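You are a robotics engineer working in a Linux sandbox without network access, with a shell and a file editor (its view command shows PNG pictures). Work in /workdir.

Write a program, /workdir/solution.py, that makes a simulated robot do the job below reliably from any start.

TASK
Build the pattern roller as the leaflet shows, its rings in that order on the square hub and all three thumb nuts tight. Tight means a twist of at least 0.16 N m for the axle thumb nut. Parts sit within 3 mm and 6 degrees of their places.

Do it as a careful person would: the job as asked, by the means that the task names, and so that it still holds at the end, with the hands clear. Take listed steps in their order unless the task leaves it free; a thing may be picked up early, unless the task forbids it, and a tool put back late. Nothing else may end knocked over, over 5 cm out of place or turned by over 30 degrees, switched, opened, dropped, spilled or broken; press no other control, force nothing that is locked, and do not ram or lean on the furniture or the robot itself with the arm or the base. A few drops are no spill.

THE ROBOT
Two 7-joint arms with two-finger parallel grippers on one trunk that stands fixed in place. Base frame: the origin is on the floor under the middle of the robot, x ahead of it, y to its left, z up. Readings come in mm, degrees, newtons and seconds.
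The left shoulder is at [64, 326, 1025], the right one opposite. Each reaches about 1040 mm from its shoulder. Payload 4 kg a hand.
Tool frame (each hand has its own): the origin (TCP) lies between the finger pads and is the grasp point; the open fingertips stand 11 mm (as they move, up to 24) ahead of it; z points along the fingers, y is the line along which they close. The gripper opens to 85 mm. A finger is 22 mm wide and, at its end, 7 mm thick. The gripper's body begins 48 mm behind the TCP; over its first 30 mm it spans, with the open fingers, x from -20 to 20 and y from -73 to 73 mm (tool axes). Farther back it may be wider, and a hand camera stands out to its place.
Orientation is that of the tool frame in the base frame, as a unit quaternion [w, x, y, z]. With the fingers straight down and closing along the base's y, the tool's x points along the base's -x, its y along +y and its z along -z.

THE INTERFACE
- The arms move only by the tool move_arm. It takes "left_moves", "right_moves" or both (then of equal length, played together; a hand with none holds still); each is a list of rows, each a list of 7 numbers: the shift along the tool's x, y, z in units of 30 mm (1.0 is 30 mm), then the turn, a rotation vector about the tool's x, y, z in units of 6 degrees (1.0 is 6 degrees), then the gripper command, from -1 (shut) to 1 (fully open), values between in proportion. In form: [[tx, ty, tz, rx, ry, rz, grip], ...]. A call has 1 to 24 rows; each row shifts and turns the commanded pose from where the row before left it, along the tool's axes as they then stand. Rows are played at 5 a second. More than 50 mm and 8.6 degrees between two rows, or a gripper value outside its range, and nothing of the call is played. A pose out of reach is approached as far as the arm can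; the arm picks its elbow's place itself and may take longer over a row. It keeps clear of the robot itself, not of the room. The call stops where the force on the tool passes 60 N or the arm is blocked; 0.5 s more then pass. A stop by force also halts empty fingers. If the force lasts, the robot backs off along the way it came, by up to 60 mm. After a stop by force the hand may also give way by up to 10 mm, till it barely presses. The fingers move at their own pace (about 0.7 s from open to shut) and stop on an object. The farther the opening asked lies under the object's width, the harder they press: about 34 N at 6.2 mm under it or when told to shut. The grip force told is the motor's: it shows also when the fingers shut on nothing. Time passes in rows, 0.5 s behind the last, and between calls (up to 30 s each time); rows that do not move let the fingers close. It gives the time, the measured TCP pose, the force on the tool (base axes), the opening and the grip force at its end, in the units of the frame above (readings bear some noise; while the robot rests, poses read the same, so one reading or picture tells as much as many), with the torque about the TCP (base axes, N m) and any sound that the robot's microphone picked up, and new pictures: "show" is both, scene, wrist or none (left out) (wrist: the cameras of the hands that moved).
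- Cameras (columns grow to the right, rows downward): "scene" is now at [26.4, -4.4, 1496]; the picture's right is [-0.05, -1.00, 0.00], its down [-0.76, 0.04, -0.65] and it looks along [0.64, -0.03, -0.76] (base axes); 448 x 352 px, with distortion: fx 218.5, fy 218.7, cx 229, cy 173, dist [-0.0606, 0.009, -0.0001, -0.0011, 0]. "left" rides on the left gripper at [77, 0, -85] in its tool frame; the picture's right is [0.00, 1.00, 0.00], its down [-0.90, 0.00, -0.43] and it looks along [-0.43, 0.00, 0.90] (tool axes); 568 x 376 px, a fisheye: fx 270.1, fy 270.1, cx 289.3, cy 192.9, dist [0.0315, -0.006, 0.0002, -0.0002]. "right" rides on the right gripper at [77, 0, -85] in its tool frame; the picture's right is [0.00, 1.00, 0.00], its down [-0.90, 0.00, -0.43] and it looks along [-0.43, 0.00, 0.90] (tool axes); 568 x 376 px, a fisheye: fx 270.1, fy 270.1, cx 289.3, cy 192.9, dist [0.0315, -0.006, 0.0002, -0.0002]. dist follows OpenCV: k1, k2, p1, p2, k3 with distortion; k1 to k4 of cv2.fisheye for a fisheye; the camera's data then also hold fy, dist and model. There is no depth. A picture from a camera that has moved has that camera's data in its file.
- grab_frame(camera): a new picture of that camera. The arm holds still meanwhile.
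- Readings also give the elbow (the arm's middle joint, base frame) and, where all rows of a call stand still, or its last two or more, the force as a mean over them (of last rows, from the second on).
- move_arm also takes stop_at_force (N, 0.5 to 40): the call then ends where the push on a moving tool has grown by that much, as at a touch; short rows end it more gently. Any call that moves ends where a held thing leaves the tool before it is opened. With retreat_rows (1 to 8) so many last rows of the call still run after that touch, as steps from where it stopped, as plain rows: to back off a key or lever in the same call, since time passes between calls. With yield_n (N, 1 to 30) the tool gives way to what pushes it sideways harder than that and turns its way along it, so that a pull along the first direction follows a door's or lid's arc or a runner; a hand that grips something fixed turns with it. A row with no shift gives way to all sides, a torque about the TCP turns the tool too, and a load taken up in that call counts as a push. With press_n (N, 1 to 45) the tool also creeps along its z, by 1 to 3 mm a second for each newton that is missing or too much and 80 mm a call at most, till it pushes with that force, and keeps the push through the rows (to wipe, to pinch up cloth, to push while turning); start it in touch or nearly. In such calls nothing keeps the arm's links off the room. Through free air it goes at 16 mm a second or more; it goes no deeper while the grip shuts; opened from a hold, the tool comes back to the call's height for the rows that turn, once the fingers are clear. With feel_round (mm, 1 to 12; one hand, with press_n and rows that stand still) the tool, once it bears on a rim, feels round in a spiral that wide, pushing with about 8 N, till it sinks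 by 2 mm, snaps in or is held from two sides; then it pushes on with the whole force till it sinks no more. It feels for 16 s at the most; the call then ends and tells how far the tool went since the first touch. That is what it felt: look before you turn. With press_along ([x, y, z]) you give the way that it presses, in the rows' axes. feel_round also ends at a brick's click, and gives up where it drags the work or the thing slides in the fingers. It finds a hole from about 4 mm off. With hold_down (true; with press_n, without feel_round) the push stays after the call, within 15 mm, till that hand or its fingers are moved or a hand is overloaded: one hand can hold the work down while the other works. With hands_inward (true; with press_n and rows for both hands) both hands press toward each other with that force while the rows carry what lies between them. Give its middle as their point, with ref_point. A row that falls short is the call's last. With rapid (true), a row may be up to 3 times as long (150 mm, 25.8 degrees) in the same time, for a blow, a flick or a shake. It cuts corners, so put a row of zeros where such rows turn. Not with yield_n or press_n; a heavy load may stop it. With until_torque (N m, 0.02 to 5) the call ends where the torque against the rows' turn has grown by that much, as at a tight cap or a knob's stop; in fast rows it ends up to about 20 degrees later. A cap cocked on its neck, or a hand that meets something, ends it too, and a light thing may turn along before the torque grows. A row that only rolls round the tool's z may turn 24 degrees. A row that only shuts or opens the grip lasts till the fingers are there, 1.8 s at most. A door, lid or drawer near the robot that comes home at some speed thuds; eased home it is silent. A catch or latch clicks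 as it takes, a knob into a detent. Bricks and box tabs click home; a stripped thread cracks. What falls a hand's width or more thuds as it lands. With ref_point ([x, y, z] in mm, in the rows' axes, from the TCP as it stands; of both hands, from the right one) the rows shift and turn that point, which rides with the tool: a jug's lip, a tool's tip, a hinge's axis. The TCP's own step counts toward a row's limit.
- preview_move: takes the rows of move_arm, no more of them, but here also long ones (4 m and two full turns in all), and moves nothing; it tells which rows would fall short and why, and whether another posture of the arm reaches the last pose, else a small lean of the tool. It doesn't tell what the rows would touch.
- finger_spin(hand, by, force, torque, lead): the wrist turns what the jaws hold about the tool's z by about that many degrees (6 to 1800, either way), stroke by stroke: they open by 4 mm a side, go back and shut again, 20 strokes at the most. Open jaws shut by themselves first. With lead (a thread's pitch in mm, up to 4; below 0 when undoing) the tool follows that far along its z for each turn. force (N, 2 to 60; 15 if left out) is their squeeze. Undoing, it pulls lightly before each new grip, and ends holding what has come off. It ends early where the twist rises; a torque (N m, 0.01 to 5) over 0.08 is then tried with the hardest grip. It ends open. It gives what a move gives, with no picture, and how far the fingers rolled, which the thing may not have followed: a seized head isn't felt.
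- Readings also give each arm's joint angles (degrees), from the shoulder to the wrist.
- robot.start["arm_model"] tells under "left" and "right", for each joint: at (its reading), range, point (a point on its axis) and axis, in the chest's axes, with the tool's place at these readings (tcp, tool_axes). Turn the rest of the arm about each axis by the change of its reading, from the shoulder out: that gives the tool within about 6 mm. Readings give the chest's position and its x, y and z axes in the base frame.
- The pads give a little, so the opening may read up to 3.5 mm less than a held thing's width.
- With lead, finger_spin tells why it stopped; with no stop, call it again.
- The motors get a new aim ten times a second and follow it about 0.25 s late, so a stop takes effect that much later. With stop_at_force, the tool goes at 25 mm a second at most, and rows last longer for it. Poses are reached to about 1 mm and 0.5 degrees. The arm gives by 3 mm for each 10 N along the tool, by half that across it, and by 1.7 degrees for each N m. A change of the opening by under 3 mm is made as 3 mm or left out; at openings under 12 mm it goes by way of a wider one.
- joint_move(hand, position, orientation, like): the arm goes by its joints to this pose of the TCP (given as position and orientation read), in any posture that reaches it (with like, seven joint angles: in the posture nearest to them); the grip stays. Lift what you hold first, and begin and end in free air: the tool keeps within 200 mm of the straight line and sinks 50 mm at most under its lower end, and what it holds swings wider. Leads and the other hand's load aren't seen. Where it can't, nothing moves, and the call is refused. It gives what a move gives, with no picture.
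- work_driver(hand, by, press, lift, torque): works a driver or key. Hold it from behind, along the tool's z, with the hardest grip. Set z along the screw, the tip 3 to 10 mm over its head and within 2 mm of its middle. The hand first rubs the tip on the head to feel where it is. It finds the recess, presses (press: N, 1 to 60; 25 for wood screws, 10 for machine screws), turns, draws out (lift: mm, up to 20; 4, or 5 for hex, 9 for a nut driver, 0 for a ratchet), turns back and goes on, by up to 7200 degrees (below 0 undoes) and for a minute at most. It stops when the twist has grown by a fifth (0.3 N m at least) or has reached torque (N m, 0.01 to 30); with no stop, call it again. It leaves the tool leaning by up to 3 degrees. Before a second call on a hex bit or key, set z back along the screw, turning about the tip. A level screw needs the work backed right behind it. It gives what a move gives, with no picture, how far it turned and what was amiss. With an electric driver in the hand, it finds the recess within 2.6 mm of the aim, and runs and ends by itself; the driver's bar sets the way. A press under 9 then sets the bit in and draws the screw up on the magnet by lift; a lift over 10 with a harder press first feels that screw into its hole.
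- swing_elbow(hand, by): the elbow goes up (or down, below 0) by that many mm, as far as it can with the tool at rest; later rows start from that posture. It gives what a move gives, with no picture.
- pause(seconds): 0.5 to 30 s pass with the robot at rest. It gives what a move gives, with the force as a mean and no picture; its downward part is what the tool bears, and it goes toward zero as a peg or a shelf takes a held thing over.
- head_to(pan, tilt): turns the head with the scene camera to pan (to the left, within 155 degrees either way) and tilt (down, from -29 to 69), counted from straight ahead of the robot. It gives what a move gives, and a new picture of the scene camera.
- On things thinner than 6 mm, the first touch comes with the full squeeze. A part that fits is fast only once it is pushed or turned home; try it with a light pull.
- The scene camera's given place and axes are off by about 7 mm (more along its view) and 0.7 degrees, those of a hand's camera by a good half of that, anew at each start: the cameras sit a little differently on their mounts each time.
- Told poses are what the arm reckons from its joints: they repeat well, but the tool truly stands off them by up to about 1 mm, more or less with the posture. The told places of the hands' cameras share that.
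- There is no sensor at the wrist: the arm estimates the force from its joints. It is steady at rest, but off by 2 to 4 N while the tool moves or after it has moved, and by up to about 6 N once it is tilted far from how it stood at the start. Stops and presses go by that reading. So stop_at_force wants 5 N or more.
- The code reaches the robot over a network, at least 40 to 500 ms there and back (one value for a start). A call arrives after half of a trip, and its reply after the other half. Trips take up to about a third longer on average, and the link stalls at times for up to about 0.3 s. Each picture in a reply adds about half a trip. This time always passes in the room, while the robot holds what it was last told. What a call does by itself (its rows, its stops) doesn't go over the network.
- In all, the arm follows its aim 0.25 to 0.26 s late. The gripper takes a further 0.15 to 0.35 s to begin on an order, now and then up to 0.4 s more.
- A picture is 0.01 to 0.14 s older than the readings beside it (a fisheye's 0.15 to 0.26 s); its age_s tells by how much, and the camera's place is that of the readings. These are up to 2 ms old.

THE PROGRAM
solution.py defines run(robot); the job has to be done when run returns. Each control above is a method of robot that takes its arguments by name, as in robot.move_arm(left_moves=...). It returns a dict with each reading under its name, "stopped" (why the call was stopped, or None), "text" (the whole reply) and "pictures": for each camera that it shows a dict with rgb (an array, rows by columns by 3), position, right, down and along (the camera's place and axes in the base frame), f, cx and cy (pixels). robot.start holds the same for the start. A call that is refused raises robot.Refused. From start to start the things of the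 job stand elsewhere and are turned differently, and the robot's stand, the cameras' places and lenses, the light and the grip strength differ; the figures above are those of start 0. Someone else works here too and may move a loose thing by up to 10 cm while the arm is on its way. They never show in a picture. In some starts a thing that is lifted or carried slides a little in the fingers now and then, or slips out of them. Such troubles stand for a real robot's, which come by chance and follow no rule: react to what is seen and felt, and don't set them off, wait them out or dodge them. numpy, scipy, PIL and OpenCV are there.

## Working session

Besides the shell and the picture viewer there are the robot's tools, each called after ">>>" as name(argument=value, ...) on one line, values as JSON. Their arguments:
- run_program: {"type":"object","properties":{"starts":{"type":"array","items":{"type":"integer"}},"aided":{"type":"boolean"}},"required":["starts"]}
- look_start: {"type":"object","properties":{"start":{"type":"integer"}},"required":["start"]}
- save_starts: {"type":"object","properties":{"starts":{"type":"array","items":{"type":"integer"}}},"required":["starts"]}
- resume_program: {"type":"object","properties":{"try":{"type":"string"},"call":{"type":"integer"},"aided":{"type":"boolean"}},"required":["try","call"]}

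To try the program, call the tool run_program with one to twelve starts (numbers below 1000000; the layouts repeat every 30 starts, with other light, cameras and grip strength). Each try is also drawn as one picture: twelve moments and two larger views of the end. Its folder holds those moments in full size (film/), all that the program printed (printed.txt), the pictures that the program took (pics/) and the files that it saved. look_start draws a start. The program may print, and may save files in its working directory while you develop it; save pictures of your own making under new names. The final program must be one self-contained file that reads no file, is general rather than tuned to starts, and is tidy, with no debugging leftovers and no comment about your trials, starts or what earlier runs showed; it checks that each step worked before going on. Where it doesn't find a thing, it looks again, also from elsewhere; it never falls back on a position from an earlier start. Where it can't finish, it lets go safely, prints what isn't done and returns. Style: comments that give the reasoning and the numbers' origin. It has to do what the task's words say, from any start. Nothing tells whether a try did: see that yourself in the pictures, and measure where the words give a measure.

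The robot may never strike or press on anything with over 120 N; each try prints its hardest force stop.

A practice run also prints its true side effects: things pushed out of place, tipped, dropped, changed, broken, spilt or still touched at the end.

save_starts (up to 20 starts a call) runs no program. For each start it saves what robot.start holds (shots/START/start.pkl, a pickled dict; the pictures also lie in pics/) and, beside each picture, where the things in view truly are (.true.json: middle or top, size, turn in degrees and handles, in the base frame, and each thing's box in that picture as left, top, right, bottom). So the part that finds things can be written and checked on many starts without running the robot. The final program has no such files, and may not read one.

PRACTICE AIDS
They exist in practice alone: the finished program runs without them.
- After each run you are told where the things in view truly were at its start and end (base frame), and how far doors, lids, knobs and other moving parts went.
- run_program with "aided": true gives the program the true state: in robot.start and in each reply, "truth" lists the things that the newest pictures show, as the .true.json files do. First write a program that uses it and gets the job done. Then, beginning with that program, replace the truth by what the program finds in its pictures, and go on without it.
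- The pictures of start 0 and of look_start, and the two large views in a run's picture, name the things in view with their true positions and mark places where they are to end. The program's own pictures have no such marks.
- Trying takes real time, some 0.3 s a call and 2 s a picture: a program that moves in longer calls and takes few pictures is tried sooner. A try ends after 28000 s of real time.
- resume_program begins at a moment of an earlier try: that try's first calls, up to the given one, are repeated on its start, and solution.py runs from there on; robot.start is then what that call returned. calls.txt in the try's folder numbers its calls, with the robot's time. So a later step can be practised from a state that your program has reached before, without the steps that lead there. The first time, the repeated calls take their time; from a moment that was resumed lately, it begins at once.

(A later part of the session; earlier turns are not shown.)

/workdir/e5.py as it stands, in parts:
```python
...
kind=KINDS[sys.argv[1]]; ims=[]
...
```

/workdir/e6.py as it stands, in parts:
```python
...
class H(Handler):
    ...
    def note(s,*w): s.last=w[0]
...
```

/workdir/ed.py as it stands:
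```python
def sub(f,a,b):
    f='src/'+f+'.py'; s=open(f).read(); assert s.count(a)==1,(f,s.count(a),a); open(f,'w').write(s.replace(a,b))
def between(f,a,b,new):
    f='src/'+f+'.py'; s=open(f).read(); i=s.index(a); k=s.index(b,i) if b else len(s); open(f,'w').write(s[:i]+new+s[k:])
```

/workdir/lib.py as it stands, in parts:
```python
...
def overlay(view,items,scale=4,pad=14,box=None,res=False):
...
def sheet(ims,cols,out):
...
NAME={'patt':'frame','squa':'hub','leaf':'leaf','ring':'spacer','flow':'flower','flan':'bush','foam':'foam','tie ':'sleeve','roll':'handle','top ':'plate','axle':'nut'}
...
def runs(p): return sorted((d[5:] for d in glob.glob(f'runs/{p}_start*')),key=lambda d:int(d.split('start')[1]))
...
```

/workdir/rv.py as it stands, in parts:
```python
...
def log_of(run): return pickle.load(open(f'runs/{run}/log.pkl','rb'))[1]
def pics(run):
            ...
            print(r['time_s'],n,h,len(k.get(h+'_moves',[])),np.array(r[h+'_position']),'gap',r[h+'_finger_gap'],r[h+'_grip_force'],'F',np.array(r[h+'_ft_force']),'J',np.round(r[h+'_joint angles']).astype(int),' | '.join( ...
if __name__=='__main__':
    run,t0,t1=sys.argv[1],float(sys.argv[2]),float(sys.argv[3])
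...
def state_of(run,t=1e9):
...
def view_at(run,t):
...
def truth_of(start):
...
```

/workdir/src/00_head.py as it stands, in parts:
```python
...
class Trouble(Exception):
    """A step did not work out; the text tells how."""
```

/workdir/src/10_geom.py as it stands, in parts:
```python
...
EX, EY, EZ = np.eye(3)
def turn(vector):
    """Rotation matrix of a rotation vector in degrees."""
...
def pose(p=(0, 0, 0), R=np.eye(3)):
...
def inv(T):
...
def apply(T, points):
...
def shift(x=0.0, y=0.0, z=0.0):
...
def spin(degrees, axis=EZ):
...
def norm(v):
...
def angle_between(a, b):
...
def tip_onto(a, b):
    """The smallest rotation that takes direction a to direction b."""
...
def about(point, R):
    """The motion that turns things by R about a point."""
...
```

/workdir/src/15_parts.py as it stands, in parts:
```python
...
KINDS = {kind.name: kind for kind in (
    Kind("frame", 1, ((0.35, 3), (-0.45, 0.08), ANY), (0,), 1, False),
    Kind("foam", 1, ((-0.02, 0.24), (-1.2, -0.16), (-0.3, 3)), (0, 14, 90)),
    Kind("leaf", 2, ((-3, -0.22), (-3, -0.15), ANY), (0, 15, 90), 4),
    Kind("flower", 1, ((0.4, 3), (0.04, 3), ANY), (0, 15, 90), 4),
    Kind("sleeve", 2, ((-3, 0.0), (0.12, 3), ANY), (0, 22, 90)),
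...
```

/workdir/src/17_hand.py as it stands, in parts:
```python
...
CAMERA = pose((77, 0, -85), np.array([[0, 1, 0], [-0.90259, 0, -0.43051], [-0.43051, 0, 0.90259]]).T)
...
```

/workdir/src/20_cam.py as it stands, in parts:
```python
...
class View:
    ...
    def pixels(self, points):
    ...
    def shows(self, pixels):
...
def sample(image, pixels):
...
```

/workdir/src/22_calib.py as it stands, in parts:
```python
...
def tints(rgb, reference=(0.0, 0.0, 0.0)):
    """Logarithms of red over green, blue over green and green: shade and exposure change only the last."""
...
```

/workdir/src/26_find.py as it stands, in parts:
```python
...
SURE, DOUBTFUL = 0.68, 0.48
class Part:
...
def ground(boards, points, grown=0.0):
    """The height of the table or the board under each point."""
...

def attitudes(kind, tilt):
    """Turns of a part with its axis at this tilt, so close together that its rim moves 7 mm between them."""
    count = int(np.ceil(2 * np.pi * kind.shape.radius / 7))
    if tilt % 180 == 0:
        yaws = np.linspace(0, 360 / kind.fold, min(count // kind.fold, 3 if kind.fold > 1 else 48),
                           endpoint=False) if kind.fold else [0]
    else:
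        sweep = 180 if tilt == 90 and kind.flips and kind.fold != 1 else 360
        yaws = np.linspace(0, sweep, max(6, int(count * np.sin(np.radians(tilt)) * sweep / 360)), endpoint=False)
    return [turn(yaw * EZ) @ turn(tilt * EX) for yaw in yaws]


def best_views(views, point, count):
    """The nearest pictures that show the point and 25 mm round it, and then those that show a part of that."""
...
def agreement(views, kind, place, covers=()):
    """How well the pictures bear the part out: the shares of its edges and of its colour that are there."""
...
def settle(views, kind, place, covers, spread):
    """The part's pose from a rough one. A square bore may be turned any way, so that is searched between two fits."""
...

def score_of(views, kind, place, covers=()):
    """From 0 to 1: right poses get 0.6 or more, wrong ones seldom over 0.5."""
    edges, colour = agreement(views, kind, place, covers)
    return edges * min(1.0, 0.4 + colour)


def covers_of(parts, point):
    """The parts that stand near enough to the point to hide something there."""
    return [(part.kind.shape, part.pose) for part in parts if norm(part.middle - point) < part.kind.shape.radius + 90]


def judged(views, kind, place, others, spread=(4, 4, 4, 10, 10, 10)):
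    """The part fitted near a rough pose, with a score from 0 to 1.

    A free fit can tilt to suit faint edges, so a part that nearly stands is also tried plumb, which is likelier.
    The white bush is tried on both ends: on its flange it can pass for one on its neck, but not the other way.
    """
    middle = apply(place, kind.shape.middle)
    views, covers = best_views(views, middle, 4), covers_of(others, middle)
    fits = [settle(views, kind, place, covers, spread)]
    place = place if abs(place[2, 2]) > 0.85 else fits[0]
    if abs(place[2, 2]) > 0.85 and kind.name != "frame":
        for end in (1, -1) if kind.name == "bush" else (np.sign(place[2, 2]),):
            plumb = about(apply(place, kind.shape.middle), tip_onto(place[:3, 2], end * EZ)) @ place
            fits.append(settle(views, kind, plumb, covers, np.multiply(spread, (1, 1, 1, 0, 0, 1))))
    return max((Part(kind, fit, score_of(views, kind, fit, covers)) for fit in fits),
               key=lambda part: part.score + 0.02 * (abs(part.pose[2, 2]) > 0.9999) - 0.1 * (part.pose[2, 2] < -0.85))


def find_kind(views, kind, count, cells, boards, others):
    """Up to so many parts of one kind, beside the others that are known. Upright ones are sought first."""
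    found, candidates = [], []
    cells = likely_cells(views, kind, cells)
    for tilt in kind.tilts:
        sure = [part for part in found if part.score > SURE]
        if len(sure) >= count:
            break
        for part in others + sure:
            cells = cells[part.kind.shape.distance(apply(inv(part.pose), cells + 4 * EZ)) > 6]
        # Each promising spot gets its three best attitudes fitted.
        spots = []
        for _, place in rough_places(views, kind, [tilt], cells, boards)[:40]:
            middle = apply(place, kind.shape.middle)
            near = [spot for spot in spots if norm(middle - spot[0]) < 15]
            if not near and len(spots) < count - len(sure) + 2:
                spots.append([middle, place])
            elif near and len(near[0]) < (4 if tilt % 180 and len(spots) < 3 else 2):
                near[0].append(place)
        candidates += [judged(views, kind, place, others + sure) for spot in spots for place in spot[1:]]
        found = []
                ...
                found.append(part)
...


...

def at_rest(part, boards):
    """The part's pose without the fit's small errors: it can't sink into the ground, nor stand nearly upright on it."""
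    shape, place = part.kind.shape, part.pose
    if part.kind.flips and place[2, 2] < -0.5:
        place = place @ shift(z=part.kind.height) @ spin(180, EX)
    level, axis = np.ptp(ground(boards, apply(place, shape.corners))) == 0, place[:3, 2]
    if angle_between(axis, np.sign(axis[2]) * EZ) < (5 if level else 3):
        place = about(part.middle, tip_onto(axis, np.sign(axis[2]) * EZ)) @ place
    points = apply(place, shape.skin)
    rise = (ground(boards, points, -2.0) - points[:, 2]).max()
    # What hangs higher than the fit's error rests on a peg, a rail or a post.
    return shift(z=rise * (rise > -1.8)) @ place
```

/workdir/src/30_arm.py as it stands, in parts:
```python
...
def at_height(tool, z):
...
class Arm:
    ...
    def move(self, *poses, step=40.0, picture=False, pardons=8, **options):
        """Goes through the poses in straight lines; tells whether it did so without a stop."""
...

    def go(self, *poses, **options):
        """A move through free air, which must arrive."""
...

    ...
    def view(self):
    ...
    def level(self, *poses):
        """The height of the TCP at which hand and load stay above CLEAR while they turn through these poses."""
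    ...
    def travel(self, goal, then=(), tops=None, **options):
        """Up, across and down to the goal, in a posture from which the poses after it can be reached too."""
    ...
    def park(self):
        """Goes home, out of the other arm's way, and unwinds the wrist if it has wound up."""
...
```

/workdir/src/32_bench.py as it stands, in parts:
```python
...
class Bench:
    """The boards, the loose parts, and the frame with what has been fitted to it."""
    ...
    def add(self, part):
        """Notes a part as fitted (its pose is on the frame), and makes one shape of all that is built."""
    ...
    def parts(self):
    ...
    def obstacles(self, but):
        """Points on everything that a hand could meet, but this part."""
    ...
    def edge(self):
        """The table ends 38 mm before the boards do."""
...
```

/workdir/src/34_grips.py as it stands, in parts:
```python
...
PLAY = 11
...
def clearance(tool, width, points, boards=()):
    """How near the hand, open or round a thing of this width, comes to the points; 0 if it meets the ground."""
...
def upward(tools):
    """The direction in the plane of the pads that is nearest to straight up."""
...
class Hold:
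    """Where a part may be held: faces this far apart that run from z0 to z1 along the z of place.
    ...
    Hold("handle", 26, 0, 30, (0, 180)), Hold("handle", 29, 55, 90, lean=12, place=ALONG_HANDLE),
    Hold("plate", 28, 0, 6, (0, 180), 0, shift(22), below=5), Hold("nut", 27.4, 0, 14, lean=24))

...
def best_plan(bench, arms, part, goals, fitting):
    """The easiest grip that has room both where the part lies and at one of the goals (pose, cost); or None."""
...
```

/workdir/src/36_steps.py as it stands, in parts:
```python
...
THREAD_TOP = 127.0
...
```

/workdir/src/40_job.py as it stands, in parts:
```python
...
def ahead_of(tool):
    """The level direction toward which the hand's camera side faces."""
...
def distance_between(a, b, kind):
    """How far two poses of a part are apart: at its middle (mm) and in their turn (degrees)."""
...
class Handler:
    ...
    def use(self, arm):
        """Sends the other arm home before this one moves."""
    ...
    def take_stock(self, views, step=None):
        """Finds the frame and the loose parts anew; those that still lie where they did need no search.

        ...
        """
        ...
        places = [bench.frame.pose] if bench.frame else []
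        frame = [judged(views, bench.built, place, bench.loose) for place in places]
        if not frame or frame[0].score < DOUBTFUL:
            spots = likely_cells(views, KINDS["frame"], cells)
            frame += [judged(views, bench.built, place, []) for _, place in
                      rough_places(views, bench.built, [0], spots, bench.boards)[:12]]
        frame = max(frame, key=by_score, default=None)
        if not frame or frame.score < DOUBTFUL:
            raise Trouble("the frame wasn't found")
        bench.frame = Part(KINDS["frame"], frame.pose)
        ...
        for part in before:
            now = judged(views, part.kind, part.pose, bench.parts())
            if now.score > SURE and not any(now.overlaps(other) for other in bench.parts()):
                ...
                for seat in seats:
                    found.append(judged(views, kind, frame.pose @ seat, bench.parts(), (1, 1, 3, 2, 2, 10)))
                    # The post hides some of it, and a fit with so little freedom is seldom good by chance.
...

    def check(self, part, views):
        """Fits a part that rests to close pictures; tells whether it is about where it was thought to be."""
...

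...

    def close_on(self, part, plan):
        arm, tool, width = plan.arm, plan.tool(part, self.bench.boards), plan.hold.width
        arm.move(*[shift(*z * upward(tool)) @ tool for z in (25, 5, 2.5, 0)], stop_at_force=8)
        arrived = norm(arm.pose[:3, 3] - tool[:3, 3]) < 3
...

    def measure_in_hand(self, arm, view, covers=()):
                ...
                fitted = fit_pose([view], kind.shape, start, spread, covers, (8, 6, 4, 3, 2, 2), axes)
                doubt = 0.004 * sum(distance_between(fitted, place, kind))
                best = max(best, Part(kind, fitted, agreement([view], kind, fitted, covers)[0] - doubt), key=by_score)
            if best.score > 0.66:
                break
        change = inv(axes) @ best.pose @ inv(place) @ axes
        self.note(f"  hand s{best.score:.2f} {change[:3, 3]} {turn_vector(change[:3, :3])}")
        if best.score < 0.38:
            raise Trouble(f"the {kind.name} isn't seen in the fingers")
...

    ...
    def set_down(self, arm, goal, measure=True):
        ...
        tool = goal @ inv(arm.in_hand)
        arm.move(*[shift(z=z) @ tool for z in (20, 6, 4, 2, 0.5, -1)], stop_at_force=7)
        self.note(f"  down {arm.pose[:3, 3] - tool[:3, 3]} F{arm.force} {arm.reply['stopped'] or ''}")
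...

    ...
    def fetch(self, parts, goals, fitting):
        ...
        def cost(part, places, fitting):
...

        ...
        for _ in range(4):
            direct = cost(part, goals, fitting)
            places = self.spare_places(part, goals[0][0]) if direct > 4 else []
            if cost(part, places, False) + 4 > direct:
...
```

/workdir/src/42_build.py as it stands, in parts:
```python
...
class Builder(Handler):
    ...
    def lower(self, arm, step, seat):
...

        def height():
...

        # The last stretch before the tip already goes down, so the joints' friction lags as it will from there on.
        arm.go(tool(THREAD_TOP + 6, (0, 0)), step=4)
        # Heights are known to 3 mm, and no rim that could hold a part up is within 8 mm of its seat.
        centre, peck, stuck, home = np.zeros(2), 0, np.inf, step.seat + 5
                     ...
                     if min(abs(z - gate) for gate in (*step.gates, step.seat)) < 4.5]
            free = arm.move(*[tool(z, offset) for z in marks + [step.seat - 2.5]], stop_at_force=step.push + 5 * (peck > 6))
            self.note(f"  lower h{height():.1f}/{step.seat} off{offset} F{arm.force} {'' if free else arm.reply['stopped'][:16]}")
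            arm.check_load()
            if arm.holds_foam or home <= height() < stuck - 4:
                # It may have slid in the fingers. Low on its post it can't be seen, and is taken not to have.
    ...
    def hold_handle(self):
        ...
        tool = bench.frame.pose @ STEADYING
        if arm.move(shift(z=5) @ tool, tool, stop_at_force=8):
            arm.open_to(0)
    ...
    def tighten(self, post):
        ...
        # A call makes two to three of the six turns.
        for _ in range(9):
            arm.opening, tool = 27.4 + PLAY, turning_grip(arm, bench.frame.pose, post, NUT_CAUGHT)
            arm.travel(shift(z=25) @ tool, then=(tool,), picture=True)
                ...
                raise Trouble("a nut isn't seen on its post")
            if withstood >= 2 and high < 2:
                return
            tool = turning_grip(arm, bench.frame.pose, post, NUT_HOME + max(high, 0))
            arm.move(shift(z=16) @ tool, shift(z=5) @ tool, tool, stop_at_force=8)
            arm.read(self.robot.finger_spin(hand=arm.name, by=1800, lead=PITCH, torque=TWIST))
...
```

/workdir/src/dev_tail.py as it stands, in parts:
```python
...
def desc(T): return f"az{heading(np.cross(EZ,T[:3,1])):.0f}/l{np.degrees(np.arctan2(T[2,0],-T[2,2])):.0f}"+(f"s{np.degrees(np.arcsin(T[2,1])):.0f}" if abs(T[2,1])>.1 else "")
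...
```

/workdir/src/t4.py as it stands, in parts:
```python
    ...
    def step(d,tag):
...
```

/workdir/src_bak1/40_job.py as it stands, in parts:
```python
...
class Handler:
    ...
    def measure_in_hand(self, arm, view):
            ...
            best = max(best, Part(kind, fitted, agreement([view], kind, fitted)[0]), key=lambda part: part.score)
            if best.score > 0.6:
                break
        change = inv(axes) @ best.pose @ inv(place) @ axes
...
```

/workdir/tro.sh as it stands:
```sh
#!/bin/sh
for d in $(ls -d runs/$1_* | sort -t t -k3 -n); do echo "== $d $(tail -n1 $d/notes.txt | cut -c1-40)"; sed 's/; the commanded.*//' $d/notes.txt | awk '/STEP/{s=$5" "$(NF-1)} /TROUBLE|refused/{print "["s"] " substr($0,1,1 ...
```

View /workdir/v/s.png

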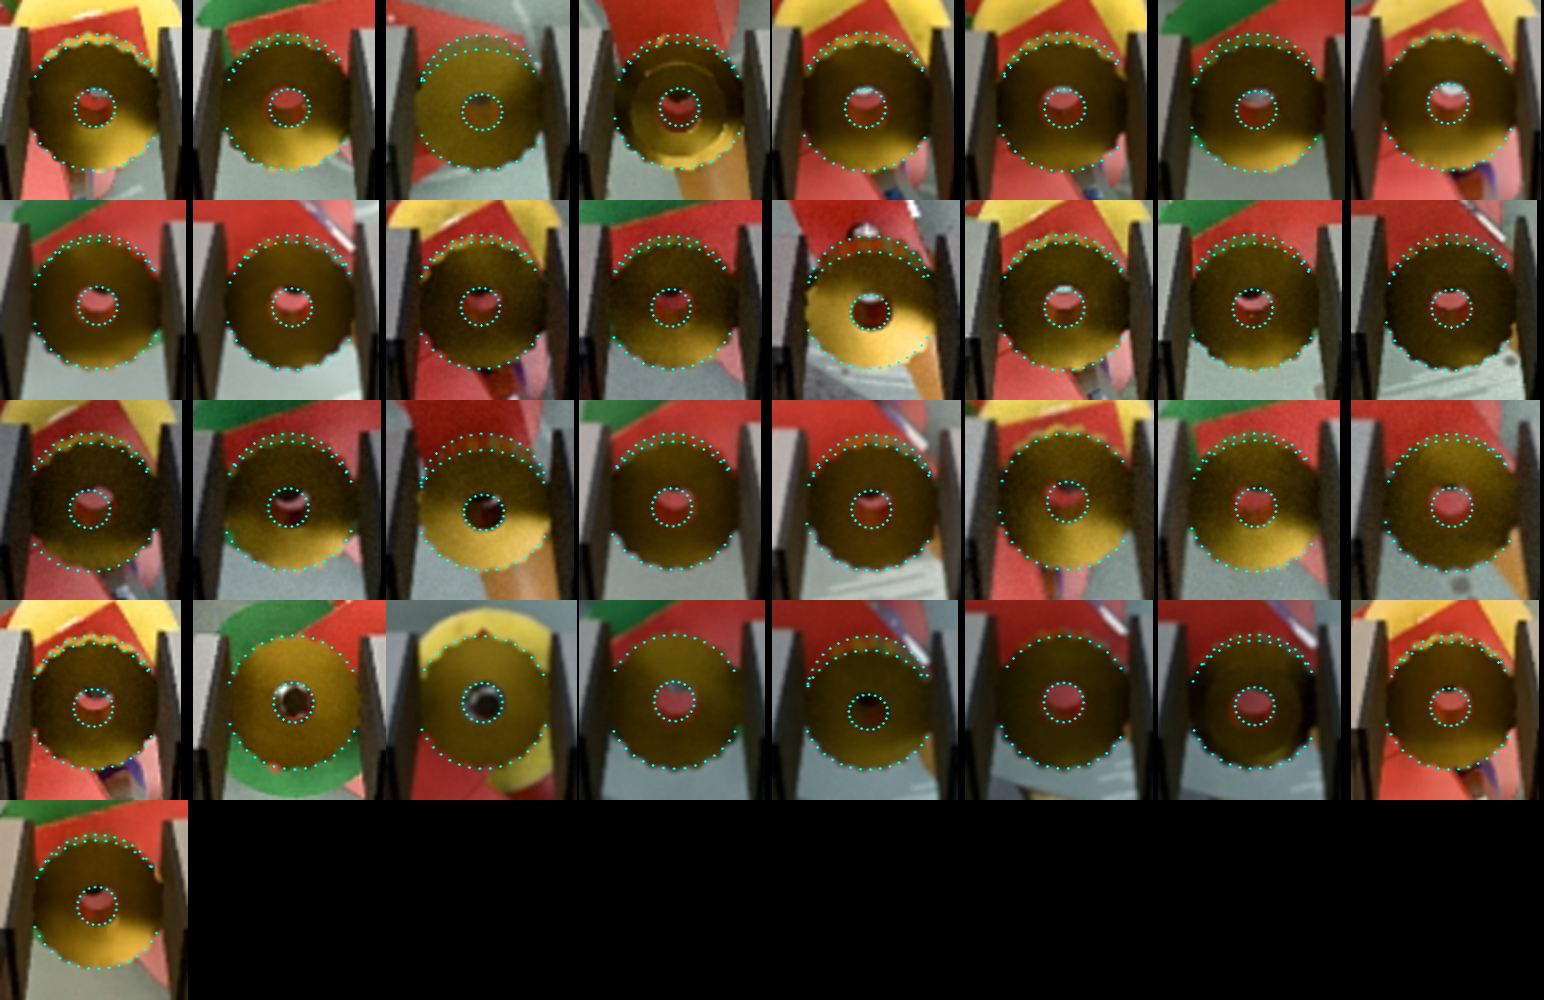

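```bash
cd /workdir && for f in runs/0{12,13,14,15,16,17,21,25}_*/notes.txt; do [ -f $f ] && awk -v f=$f '/grip True/{g=$1} /plan /{k=$3} /TROUBLE.*(left the tool|slipped|seen in the fingers)/{print f, k, "dt", $1-g, substr($0,1,70)}' $f; done | sed 's#runs/##; s#/notes.txt##'; ./tro.sh 025 | grep -v "nut\|foam" | grep -v "^==" | head -20
```

```text
012_start2 spacer dt 265 265 TROUBLE the left arm was stopped: stopped in row 1 (left hand): th
017_start1 plate dt 587 587 TROUBLE the right arm was stopped: stopped in row 11 (right hand):
021_start0 foam dt 395 395 TROUBLE the left arm was stopped: stopped in row 2 (left hand): th
021_start0 foam dt 397 397 TROUBLE the left arm was stopped: stopped in row 3 (left hand): th
021_start0 foam dt 476 476 TROUBLE the left arm was stopped: stopped in row 2 (left hand): th
021_start0 foam dt 561 561 TROUBLE the left arm was stopped: stopped in row 2 (left hand): th
021_start0 foam dt 646 646 TROUBLE the left arm was stopped: stopped in row 2 (left hand): th
021_start13 bush dt 195 195 TROUBLE the left arm was stopped: stopped in row 18 (left hand): t
021_start26 frame dt 109 109 TROUBLE the frame has slipped out of the fingers
021_start26 sleeve dt 233 233 TROUBLE the right arm was stopped: stopped in row 10 (right hand):
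021_start5 foam dt 814 814 TROUBLE the left arm was stopped: stopped in row 4 (left hand): th
021_start5 foam dt 1170 1170 TROUBLE the left arm was stopped: stopped in row 2 (left hand): t
021_start8 foam dt 648 648 TROUBLE the left arm was stopped: stopped in row 2 (left hand): th
021_start9 foam dt 423 423 TROUBLE the left arm was stopped: stopped in row 2 (left hand): th
025_start1 nut dt 1 581 TROUBLE the right arm was stopped: stopped in row 2 (right hand): 
025_start10 foam dt 8 530 TROUBLE the foam isn't seen in the fingers
025_start10 foam dt 3 615 TROUBLE the foam isn't seen in the fingers
025_start13 foam dt 10 419 TROUBLE the foam isn't seen in the fingers
[sleeve 5] 140 TROUBLE the sleeve is no longer where it was
[sleeve 5] 135 TROUBLE the sleeve is no longer where it was
[sleeve 70] 719 TROUBLE the sleeve doesn't keep still
[sleeve 70] 796 TROUBLE the sleeve doesn't keep still
[flower 41] 298 TROUBLE the flower is no longer where it was
[sleeve 5] 125 TROUBLE the sleeve is no longer where it was
[three three] 2380 TROUBLE the frame wasn't found
[three three] 3227 TROUBLE the frame wasn't found
[three three] 3302 TROUBLE the frame wasn't found
[bush 5] 201 TROUBLE the bush is no longer where it was
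```

```bash
cd /workdir && python3 - <<'E'
from ed import *
between('26_find','def score_of(','def covers_of(','''def score_of(views, kind, place, covers=(), expected=False):
    """From 0 to 1: right poses get 0.6 or more, wrong ones seldom over 0.5.

    Glare can take all colour from a part, so colour counts less at a place where the part is expected.
    """
    edges, colour = agreement(views, kind, place, covers)
    return edges * min(1.0, (0.75 if expected else 0.4) + colour)


''')
between('26_find','def judged(','def find_kind(','''def judged(views, kind, place, others, boards, spread=(4, 4, 4, 10, 10, 10), expected=False):
    """The part fitted near a rough pose, with a score from 0 to 1.

    A free fit can tilt to suit faint edges, so a part that nearly stands is also tried plumb. Bush and nut are
    tried on both ends: the right way up they can pass for one that is upside down, but hardly the other way.
    """
    middle = apply(place, kind.shape.middle)
    views, covers = best_views(views, middle, 4), covers_of(others, middle)
    fits = [settle(views, kind, place, covers, spread)]
    place = place if abs(place[2, 2]) > 0.85 else fits[0]
    if abs(place[2, 2]) > 0.85 and kind.name != "frame":
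        for end in (1, -1) if kind.name in ("bush", "nut") else (np.sign(place[2, 2]),):
            plumb = about(apply(place, kind.shape.middle), tip_onto(place[:3, 2], end * EZ)) @ place
            fits.append(settle(views, kind, plumb, covers, np.multiply(spread, (1, 1, 1, 0, 0, 1))))

    def merit(part):
        # Nothing leans by under 8 degrees: that much is the widest ring, propped on a board's edge.
        tilt = np.degrees(np.arccos(min(1.0, abs(part.pose[2, 2]))))
        unlikely = (0.0 if tilt < 0.5 else 0.15 if tilt < 7 else 0.02) + 0.08 * (part.pose[2, 2] < -0.85)
        return part.score - unlikely - 0.04 * np.clip(sunk(part, boards) - 1.5, 0, 4)

    return max((Part(kind, fit, score_of(views, kind, fit, covers, expected)) for fit in fits), key=merit)


''')
sub('26_find','[judged(views, kind, place, others + sure) for spot in spots for place in spot[1:]]','[judged(views, kind, place, others + sure, boards) for spot in spots for place in spot[1:]]')
sub('26_find','''def attitudes(kind, tilt):''','''def sunk(part, boards):
    """How deep a part at its pose reaches into the table or a board."""
    points = part.skin
    return (ground(boards, points, -2.0) - points[:, 2]).max()


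def attitudes(kind, tilt):''')
between('26_find','def at_rest(',None,'''def at_rest(part, boards):
    """The part's pose without the fit's small errors: it can't sink into the ground, nor stand nearly upright on it."""
    place = part.pose
    if part.kind.flips and place[2, 2] < -0.5:
        place = place @ shift(z=part.kind.height) @ spin(180, EX)
    axis = place[:3, 2]
    if angle_between(axis, np.sign(axis[2]) * EZ) < 5:
        place = about(part.middle, tip_onto(axis, np.sign(axis[2]) * EZ)) @ place
    rise = sunk(Part(part.kind, place), boards)
    # What hangs higher than the fit's error rests on a peg, a rail or a post.
    return shift(z=rise * (rise > -1.8)) @ place
''')
sub('34_grips','Hold("nut", 27.4, 0, 14, lean=24))','Hold("nut", 27.4, 4.5, 14, lean=24, below=2.5))')
# stock
sub('40_job','frame = [judged(views, bench.built, place, bench.loose) for place in places]','frame = [judged(views, bench.built, place, bench.loose, bench.boards) for place in places]')
sub('40_job','frame += [judged(views, bench.built, place, []) for _, place in','frame += [judged(views, bench.built, place, [], bench.boards) for _, place in')
sub('40_job','''        if not frame or frame.score < DOUBTFUL:
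            raise Trouble("the frame wasn't found")''','''        # From afar, the edges between the parts on the frame are faint.
        if not frame or frame.score < (0.36 if bench.fitted else DOUBTFUL):
            raise Trouble("the frame wasn't found")''')
sub('40_job','now = judged(views, part.kind, part.pose, bench.parts())','now = judged(views, part.kind, part.pose, bench.parts(), bench.boards, expected=True)')
sub('40_job','found.append(judged(views, kind, frame.pose @ seat, bench.parts(), (1, 1, 3, 2, 2, 10)))','found.append(judged(views, kind, frame.pose @ seat, bench.parts(), [], (1, 1, 3, 2, 2, 10)))')
between('40_job','    def check(self','    def close_on(','''    def check(self, part, plan, views):
        """Fits a part that rests to close pictures; tells whether the planned grip still suits it."""
        bench, before = self.bench, part.pose
        others = [other for other in bench.parts() if other is not part]
        now = judged(views, part.kind, before, others, bench.boards, (4, 4, 1.5, 6, 6, 6), expected=True)
        now.score = min(now.score, score_of(views[-1:], part.kind, now.pose, covers_of(others, now.middle), True))
        self.note(f"  look {part.kind.name} s{now.score:.2f} moved %.1f %.1f" % distance_between(now.pose, before, part.kind))
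        if now.score < 0.42:
            # If only the view was poor, the next try comes from another side.
            bench.failed_grips.append(plan.tool(part, bench.boards))
            raise Trouble(f"the {part.kind.name} is no longer where it was")
        part.pose = at_rest(now, bench.boards)
        moved, turned = distance_between(part.pose, before, part.kind)
        room = clearance(plan.tool(part, bench.boards), plan.hold.width, bench.obstacles(part))
        return moved < 8 and turned < 10 and room > 0.3

    def take(self, part, goals, fitting):
        """Picks the part up with a grip that suits one of the goals, and gives the plan.

        It looks twice on the way down, because the part may have been moved meanwhile.
        """
        views = []
        for _ in range(5):
            plan = best_plan(self.bench, self.arms, part, goals, fitting)
            if not plan:
                raise Trouble(f"there is no room to grip the {part.kind.name}")
            arm, tool = plan.arm, plan.tool(part, self.bench.boards)
            self.note(f" plan {part.kind.name} {arm.name} cost {plan.cost:.1f} at {part.middle.round()} tilt {angle_between(part.pose[:3, 2], EZ):.0f} pick {desc(tool)} put {desc(plan.goal @ plan.ideal)}")
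            self.use(arm)
            if np.abs(arm.joints[[4, 6]]).max() > 100:
                arm.park()
            arm.opening = plan.hold.width + PLAY
            above, up = at_height(tool, arm.level(tool, tool)), upward(tool)
            # The part shows between the fingers from within their plane. A hand that leans out stands back a little.
            aside = (above - tool)[2, 3] * (up / up[2] - EZ) - 45 * (tool[2, 0] > -0.1) * ahead_of(tool)
            arm.travel(shift(*aside) @ above, then=(above, tool, above), picture=True)
            views = views[-2:] + [arm.view()]
            if not self.check(part, plan, views):
                continue
            near = shift(*35 * up) @ plan.tool(part, self.bench.boards)
            arm.go(at_height(near, above[2, 3]), near, step=25, picture=True)
            views.append(arm.view())
            if self.check(part, plan, views):
                self.close_on(part, plan)
                return plan
        raise Trouble(f"the {part.kind.name} can't be made out")

''')
sub('40_job','''                doubt = 0.004 * sum(distance_between(fitted, place, kind))
''','''                change = sum(distance_between(fitted, place, kind))
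                doubt = min(0.1, 0.02 * change) + 0.002 * change
''')
sub('40_job','''            if best.score > 0.66:
                break''','''            if best.score > 0.6:
                break''')
sub('40_job','''        if best.score < 0.38:''','''        if best.score < 0.3:''')
sub('40_job','''            direct = cost(part, goals, fitting)
''','''            # The tilt of a nut doesn't show in the fingers, so one at a board's edge is first laid on level ground.
            askew = part.kind.name == "nut" and (part.pose[2, 2] < 0.999 or np.ptp(ground(self.bench.boards, part.skin)))
            direct = cost(part, goals, fitting) + 10 * bool(askew)
''')
# arm
between('30_arm','    def go(self','    def go(self','''    def feel(self, *poses, force):
        """Goes through the poses until it meets this force; tells whether it came to their end without."""
        if not self.move(*poses, stop_at_force=force):
            return False
        # Where something has held the hand up with less, the commanded pose has run ahead, and is taken back.
        if norm((poses[-1] - self.pose)[:3, 3]) > 2.5:
            reached, self.pose = self.pose, poses[-1]
            self.move(reached)
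        return True

''')
sub('40_job','arm.move(*[shift(*z * upward(tool)) @ tool for z in (25, 5, 2.5, 0)], stop_at_force=8)','arm.feel(*[shift(*z * upward(tool)) @ tool for z in (25, 5, 2.5, 0)], force=8)')
sub('40_job','arm.move(*[shift(z=z) @ tool for z in (20, 6, 4, 2, 0.5, -1)], stop_at_force=7)','arm.feel(*[shift(z=z) @ tool for z in (20, 6, 4, 2, 0.5, -1)], force=7)')
sub('42_build','free = arm.move(*[tool(z, offset) for z in marks + [step.seat - 2.5]], stop_at_force=step.push + 5 * (peck > 6))','free = arm.feel(*[tool(z, offset) for z in marks + [step.seat - 2.5]], force=step.push + 5 * (peck > 6))')
sub('42_build','if arm.move(shift(z=5) @ tool, tool, stop_at_force=8):','if arm.feel(shift(z=5) @ tool, tool, force=8):')
sub('42_build','arm.move(shift(z=16) @ tool, shift(z=5) @ tool, tool, stop_at_force=8)','arm.feel(shift(z=16) @ tool, shift(z=5) @ tool, tool, force=8)')
sub('42_build','''        arm.go(tool(THREAD_TOP + 6, (0, 0)), step=4)
''','''        nut = step.kind.name == "nut"
        if nut:
            # The picture leaves a nut's height in doubt, and it catches only 8 mm below the thread's tip. So it is
            # first touched on that tip, 4 mm aside, and moved along the line of sight by what that shows.
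            arm.feel(*[tool(THREAD_TOP + z, 4 * arm.pose[:2, 1]) for z in np.arange(9, -8, -1.5)], force=7)
            ray = (arm.pose @ (arm.in_hand - CAMERA))[:3, 3]
            self.note(f"  probe h{height():.1f} F{arm.force}")
            arm.in_hand = inv(arm.pose) @ shift(*ray / ray[2] * (THREAD_TOP - height())) @ arm.pose @ arm.in_hand
            arm.move(shift(z=8) @ arm.pose)
        arm.go(tool(THREAD_TOP + 6, (0, 0)), step=4)
''')
sub('42_build','''        # The last stretch before the tip already goes down, so the joints' friction lags as it will from there on.
        nut =''','''        nut =''')
sub('42_build','''        arm.go(tool(THREAD_TOP + 6, (0, 0)), step=4)
''','''        # The last stretch before the tip already goes down, so the joints' friction lags as it will from there on.
        arm.go(tool(THREAD_TOP + 6, (0, 0)), step=4)
''')
sub('42_build','if arm.holds_foam or home <= height() < stuck - 4:','if arm.holds_foam or (home <= height() < stuck - 4 and not nut):')
sub('42_build','for _ in range(9):\n            arm.opening, tool = 27.4','for _ in range(7):\n            arm.opening, tool = 27.4')
sub('42_build','''            if withstood >= 2 and high < 2:
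''','''            # Seen from above, its height is known to 3 mm; one that jammed as it caught would be 7 mm too high.
            if withstood >= 2 and high < 4.5:
''')
E
python3 e5.py nut 025s24:705,708:520,-323 025s1:753,756:513,-101 025s1:1038,1040:743,8  025s25:953,956:706,-162 025s25:857,859:616,-265 025s25:721,724:526,-558 025s25:772,775:510,-486 025s27:783:530,-354 025s24:642,645:632,-349; python3 e5.py foam 025s4:515,518:783,360 025s6:372,374:767,374
```

```text
025s24:705,708:520,-323 1 0.86 [ 519.5 -322.8  753.4] tilt 32 az -164 from 39 [[0.86, 0.99]] 0.0s
025s24:705,708:520,-323 2 0.87 [ 519.6 -323.7  751.2] tilt 30 az -175 from 39 [[0.87, 0.99], [0.86, 0.98]] 0.1s
025s1:753,756:513,-101 1 0.80 [ 514.3 -100.4  752.7] tilt 36 az 177 from 37 [[0.8, 0.99]] 0.0s
025s1:753,756:513,-101 2 0.80 [ 514.4 -100.   752.3] tilt 40 az 174 from 37 [[0.76, 0.99], [0.85, 0.97]] 0.0s
025s1:1038,1040:743,8 1 0.00 [ 513.3 -100.7  753.8] tilt 37 az 171 from 37 [[0.0, 0.0]] 0.0s
025s1:1038,1040:743,8 2 0.00 [ 513.3 -100.7  753.8] tilt 37 az 171 from 37 [[0.0, 0.0], [0.0, 0.0]] 0.0s
025s25:953,956:706,-162 1 0.00 [ 508.5 -485.9  747. ] tilt 0 az 177 from 0 [[0.0, 0.0]] 0.0s
025s25:953,956:706,-162 2 0.00 [ 508.5 -485.9  747. ] tilt 0 az 177 from 0 [[0.0, 0.0], [0.0, 0.0]] 0.0s
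025s25:857,859:616,-265 1 0.00 [ 508.5 -485.9  747. ] tilt 0 az 177 from 0 [[0.0, 0.0]] 0.0s
025s25:857,859:616,-265 2 0.00 [ 508.5 -485.9  747. ] tilt 0 az 177 from 0 [[0.0, 0.0], [0.0, 0.0]] 0.0s
025s25:721,724:526,-558 1 0.90 [ 525.6 -557.7  750.6] tilt 0 az 81 from 17 [[0.9, 0.99]] 0.0s
025s25:721,724:526,-558 2 0.87 [ 525.5 -557.9  749.7] tilt 0 az 81 from 17 [[0.91, 0.99], [0.84, 0.87]] 0.1s
025s25:772,775:510,-486 1 0.90 [ 509.5 -486.7  746.8] tilt 0 az -3 from 0 [[0.9, 0.99]] 0.0s
025s25:772,775:510,-486 2 0.83 [ 510.1 -486.6  746.8] tilt 8 az -179 from 0 [[0.89, 0.99], [0.79, 0.99]] 0.1s
025s27:783:530,-354 1 0.37 [ 529.4 -354.9  748.1] tilt 0 az 180 from 0 [[0.93, 0.0]] 0.0s
025s24:642,645:632,-349 1 0.96 [ 631.5 -348.3  754.4] tilt 0 az -65 from 0 [[0.96, 0.99]] 0.0s
025s24:642,645:632,-349 2 0.82 [ 631.6 -348.5  753.8] tilt 0 az -178 from 0 [[0.95, 0.99], [0.72, 0.99]] 0.1s
025s4:515,518:783,360 1 0.84 [782.3 359.2 787.6] tilt 0 az 179 from 0 [[0.84, 0.92]] 0.1s
025s4:515,518:783,360 2 0.80 [782.5 359.3 787.2] tilt 0 az -159 from 0 [[0.85, 0.91], [0.76, 0.44]] 0.1s
025s6:372,374:767,374 1 0.89 [766.9 374.5 787.8] tilt 0 az 0 from 0 [[0.89, 0.98]] 0.0s
025s6:372,374:767,374 2 0.76 [766.6 374.3 789.2] tilt 0 az 3 from 0 [[0.75, 0.98], [0.77, 0.47]] 0.1s
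```

```bash
cd /workdir && cat > e7.py <<'E'
# replay take_stock on a logged survey: e7.py RUNsS:t (t=0: first look)
from rv import *
import time, functools, rv
from multiprocessing import Pool
np.set_printoptions(precision=0,suppress=True,linewidth=200)
rv.log_of=functools.lru_cache(1)(rv.log_of)
class H(Handler):
    def __init__(s): s.bench=Bench()
    def note(s,*w): s.last=w
def one(a):
    r,t=a.split(':'); r=r.replace('s','_start'); t=float(t); P=[p[0] for p in pics(r)]
    ts=P[:14] if t==0 else [x for x in P if x<=t][-14:]
    V=[view_at(r,x) for x in ts]; S=state_of(r,t if t else 0)
    if t==0: S=[k[3] for n,k,_ in rv.log_of(r) if n=='mark' and k[0]=='state'][0]
    j=H(); b=j.bench; b.boards=S['boards']; b.leaflet=S['leaflet']
    if t:
        b.frame=Part(KINDS['frame'],S['frame']); b.fitted=[Part(KINDS[n],p) for n,p in S['fitted']]
        if b.fitted: b.add(b.fitted.pop())
    t0=time.time(); j.take_stock(V); out=[f'{a} {time.time()-t0:.0f}s n={len(b.loose)} '+' '.join(j.last[1:])]
    T=truth_of(int(r.split('start')[1])) if t==0 else []
    for p in b.loose:
        tr=[np.array(x['centre']) for x in T if NAME.get(x['name'][:4])==p.kind.name]; e=min(tr,key=lambda c:norm(c-p.middle))-p.middle if tr else 0*p.middle
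        if p.kind.name=='nut' and (t or p.pose[2,2]<.99 or 2.5<norm(e)<20) or p.kind.name not in('nut','handle','plate') and norm(e)>3.5: out.append(f'   {p.kind.name} {p.middle} tilt {angle_between(p.pose[:3,2],EZ):.0f} s{p.score:.2f} err {e}')
    return '\n'.join(out)
if __name__=='__main__':
    A=sum([[x.replace('_start','s')+':0' for x in runs(a)] if ':' not in a else [a] for a in sys.argv[1:]],[])
    with Pool(2) as p:
        for o in p.imap(one,A): print(o,flush=True)
E
OMP_NUM_THREADS=1 OPENBLAS_NUM_THREADS=1 python3 e7.py 025s1:1020 025s25:847 025s25:936 025s27:886 025s27:1088 025s24:913 025
```

```text
025s1:1020 4s n=1 0.59 nut72
   nut [743.   8. 747.] tilt 0 s0.72 err [0. 0. 0.]
025s25:847 16s n=1 0.54 nut80
   nut [ 616. -264.  749.] tilt 0 s0.80 err [ 0. -0.  0.]
025s25:936 3s n=1 0.49 nut71
   nut [ 706. -162.  747.] tilt 0 s0.71 err [ 0. -0.  0.]
025s27:886 7s n=1 0.58 nut49
   nut [917. -16. 760.] tilt 59 s0.49 err [ 0. -0.  0.]
025s27:1088 7s n=0 0.59
025s24:913 3s n=1 0.62 nut69
   nut [ 518. -316.  749.] tilt 12 s0.69 err [ 0. -0.  0.]
025s1:0 26s n=16 0.79 foa75 lea90 lea89 flo86 sle70 sle70 pla76 han73 nut83 nut80 nut71 spa89 spa87 bus80 bus73 hub88
   nut [ 514. -100.  751.] tilt 37 s0.71 err [ 106. -164.    4.]
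025s4:0 40s n=16 0.71 foa65 lea77 lea76 flo71 sle89 sle76 pla80 han70 nut89 nut83 nut78 spa82 spa66 bus67 bus61 hub75
025s6:0 22s n=16 0.82 foa73 lea86 lea82 flo87 sle80 sle78 pla76 han73 nut85 nut83 nut77 spa83 spa80 bus71 bus71 hub71
025s7:0 19s n=16 0.72 foa75 lea81 lea79 flo76 sle78 sle73 pla83 han70 nut83 nut82 nut67 spa80 spa76 bus70 bus69 hub75
025s10:0 23s n=16 0.73 foa74 lea76 lea73 flo80 sle84 sle79 pla80 han72 nut88 nut80 nut80 spa88 spa75 bus75 bus68 hub80
025s12:0 19s n=16 0.75 foa71 lea89 lea79 flo79 sle81 sle76 pla80 han70 nut85 nut80 nut79 spa79 spa78 bus70 bus68 hub84
025s13:0 22s n=16 0.75 foa79 lea85 lea85 flo70 sle75 sle73 pla82 han67 nut88 nut82 nut64 spa89 spa74 bus76 bus74 hub68
   nut [ 512. -290.  749.] tilt 13 s0.82 err [0. 1. 0.]
025s16:0 43s n=16 0.73 foa60 lea81 lea79 flo70 sle78 sle70 pla82 han65 nut83 nut81 nut59 spa74 spa70 bus64 bus62 hub62
025s20:0 29s n=16 0.74 foa71 lea81 lea66 flo85 sle72 sle68 pla77 han65 nut77 nut75 nut67 spa82 spa79 bus78 bus71 hub76
025s24:0 33s n=16 0.76 foa67 lea89 lea81 flo85 sle77 sle76 pla83 han70 nut80 nut74 nut66 spa83 spa82 bus73 bus67 hub89
   nut [ 535. -200.  751.] tilt 42 s0.80 err [ -15. -123.   -1.]
   nut [ 521. -323.  751.] tilt 33 s0.66 err [-1. -0. -1.]
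025s25:0 30s n=16 0.70 foa49 lea75 lea73 flo70 sle71 sle69 pla81 han66 nut82 nut78 nut69 spa70 spa66 bus68 bus68 hub72
   nut [ 644. -278.  751.] tilt 42 s0.82 err [-134. -209.   -2.]
   nut [ 526. -554.  751.] tilt 15 s0.78 err [ 0. -3. -2.]
   nut [ 510. -487.  749.] tilt 13 s0.69 err [ 0. -0.  0.]
025s27:0 22s n=16 0.80 foa73 lea79 lea76 flo81 sle73 sle71 pla79 han68 nut88 nut83 nut63 spa82 spa74 bus73 bus72 hub78
```

```bash
cd /workdir && cat > e8.py <<'E'
# show a part in the best views of a survey: e8.py RUNsS:t:kind:x,y[,z,tilt] ...
from rv import *
np.set_printoptions(precision=2,suppress=True,linewidth=200)
ims=[]
for a in sys.argv[1:]:
    r,t,k,xy=a.split(':'); r=r.replace('s','_start'); t=float(t); P=[p[0] for p in pics(r)]; kind=KINDS[k]
    ts=P[:14] if t==0 else [x for x in P if x<=t][-14:]
    V=[view_at(r,x) for x in ts]; S=state_of(r,t); xy=np.array(xy.split(','),float)
    pl=min([q for n,q in S['loose'] if n==k],key=lambda q:norm(q[:2,3]-xy[:2])) if len(xy)==2 else about(xy[:3],turn(xy[3]*EX))@shift(*(xy[:3]-kind.shape.middle))
    p=judged(V,kind,pl,[],S['boards']); print(a,p.score,p.middle,angle_between(p.pose[:3,2],EZ))
    for v in (best_views(V,p.middle,4)*2)[:4]:
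        print('  ',np.array(agreement([v],kind,p.pose)),np.median(tints(sample(v.smooth,v.pixels(apply(p.pose,kind.shape.core))),v.white),0),int(norm(v.eye-p.middle)))
        ims.append(overlay(v,[(kind.shape,v.back@p.pose,())],250))
sheet(ims,4,'v/s.png')
E
rm -f v/s.png; python3 e8.py 025s27:886:nut:530,-354 025s25:0:foam:800,300 025s16:0:foam:800,300 025s1:1020:nut:743,8,747,0; grep -n "def tints" -A12 src/22_calib.py
```

```text
025s27:886:nut:530,-354 0.5697938457254301 [ 530.23 -354.54  746.31] 0.0001240354172817271
   [0.81 0.  ] [ 0.11 -0.13  0.17] 277
   [0.87 0.06] [ 0.2  -0.3   0.01] 362
   [0.67 0.99] [ 0.29 -0.86 -0.14] 532
   [0.73 0.34] [ 0.26 -0.33 -0.1 ] 573
025s25:0:foam:800,300 0.49923455693368435 [510.72 166.1  786.16] 10.94784129213883
   [0.25 0.57] [ 0.24 -0.81  0.26] 231
   [0.77 0.19] [ 0.26 -0.85  0.19] 354
   [0.77 0.38] [ 0.25 -0.84  0.17] 371
   [0.67 0.34] [ 0.25 -0.89  0.12] 491
025s16:0:foam:800,300 0.5931877240325116 [518.48 304.7  789.25] 0.00016205514440931876
   [0.8  0.95] [ 0.18 -0.35  0.25] 302
   [0.34 0.68] [ 0.23 -0.71  0.11] 444
   [0.65 0.78] [ 0.22 -0.77  0.04] 610
   [0.8  0.95] [ 0.18 -0.35  0.25] 302
025s1:1020:nut:743,8,747,0 0.7198930622079333 [742.69   7.73 742.48] 0.00016206414022627367
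   [0.78 0.99] [ 0.33 -1.23 -0.44] 300
   [0.51 0.99] [ 0.31 -1.06 -0.2 ] 301
   [0.79 0.86] [ 0.26 -0.61 -0.04] 346
   [0.77 0.6 ] [ 0.24 -0.55 -0.08] 353
30:def tints(rgb, reference=(0.0, 0.0, 0.0)):
31-    """Logarithms of red over green, blue over green and green: shade and exposure change only the last."""
32-    r, g, b = np.moveaxis(np.log(rgb + 8.0), -1, 0)
33-    return np.stack([r - g, b - g, g], -1) - np.asarray(reference, np.float32)
34-
35-
36-def table_tint(views):
37-    """The table's grey-green as this camera gives it: the commonest nearly grey colour on the table's level."""
38-    seen = np.vstack([tints(rgb[::4, ::4][valid[::4, ::4]]) for rgb, valid in (from_above(v, TABLE) for v in views)])
39-    tint = np.array([-0.06, -0.04, 5.1])
40-    for width in (0.14, 0.1, 0.07, 0.05):
41-        tint = np.median(seen[np.all(np.abs(seen - tint) < [width, width, 0.7], 1)], 0)
42-    return tint
```

View /workdir/v/s.png

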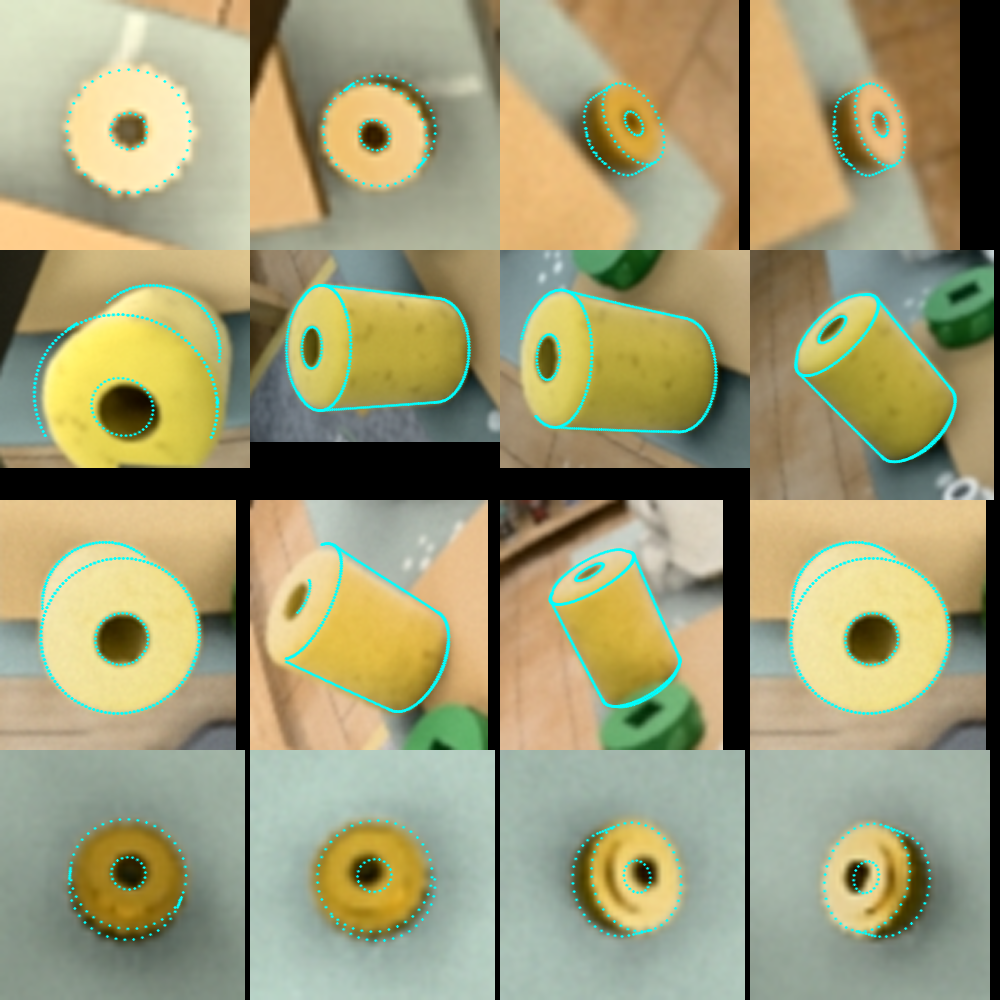

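```bash
cd /workdir && cat > e9.py <<'E'
from rv import *
np.set_printoptions(precision=2,suppress=True,linewidth=200)
kind=KINDS['nut']; ims=[]
def both(V,m,tag):
    V=best_views(V,np.array(m,float),4); o=[]
    for tilt in (0,180):
        pl=about(np.array(m,float),turn(tilt*EX))@shift(*(m-kind.shape.middle)); f=settle(V,kind,pl,[],(4,4,4,0,0,1))
        o.append(f'{tilt}: z{apply(f,kind.shape.middle)[2]:.1f} '+' '.join(f'{agreement([v],kind,f)[0]:.2f}' for v in V)+f' = {agreement(V,kind,f)[0]:.2f}')
    ims.append(overlay(V[0],[(kind.shape,V[0].back@f,())],250)); print(tag,*o,sep='  |  ')
for r,t,m,looks in [('025_start1',1020,(743,8,747),(1038,1040)),('025_start25',936,(706,-162,747),(953,956)),('025_start25',847,(616,-264,747),(857,859)),('025_start1',627,(619,-265,755),(644,646))]:
    P=[p[0] for p in pics(r)]; both([view_at(r,x) for x in [x for x in P if x<=t][-14:]],m,f'{r} survey')
    both([view_at(r,x) for x in looks],m,f'{r} looks')
sheet(ims,4,'v/s.png')
E
rm -f v/s.png; python3 e9.py
```

```text
025_start1 survey  |  0: z742.5 0.79 0.50 0.79 0.77 = 0.72  |  180: z746.7 0.66 0.44 0.75 0.74 = 0.65
025_start1 looks  |  0: z741.9 0.73 0.92 = 0.82  |  180: z747.1 0.77 0.65 = 0.72
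025_start25 survey  |  0: z745.1 0.54 0.77 0.75 0.76 = 0.71  |  180: z749.7 0.40 0.69 0.72 0.73 = 0.64
025_start25 looks  |  0: z742.7 0.72 0.82 = 0.76  |  180: z747.4 0.70 0.51 = 0.61
025_start25 survey  |  0: z749.4 0.67 0.83 0.88 0.86 = 0.82  |  180: z753.7 0.44 0.53 0.65 0.56 = 0.55
025_start25 looks  |  0: z746.6 0.84 0.92 = 0.88  |  180: z750.7 0.49 0.55 = 0.52
025_start1 survey  |  0: z754.5 0.85 0.81 0.87 0.46 = 0.73  |  180: z759.3 0.52 0.54 0.56 0.38 = 0.50
025_start1 looks  |  0: z753.8 0.71 0.96 = 0.82  |  180: z758.2 0.43 0.57 = 0.50
```

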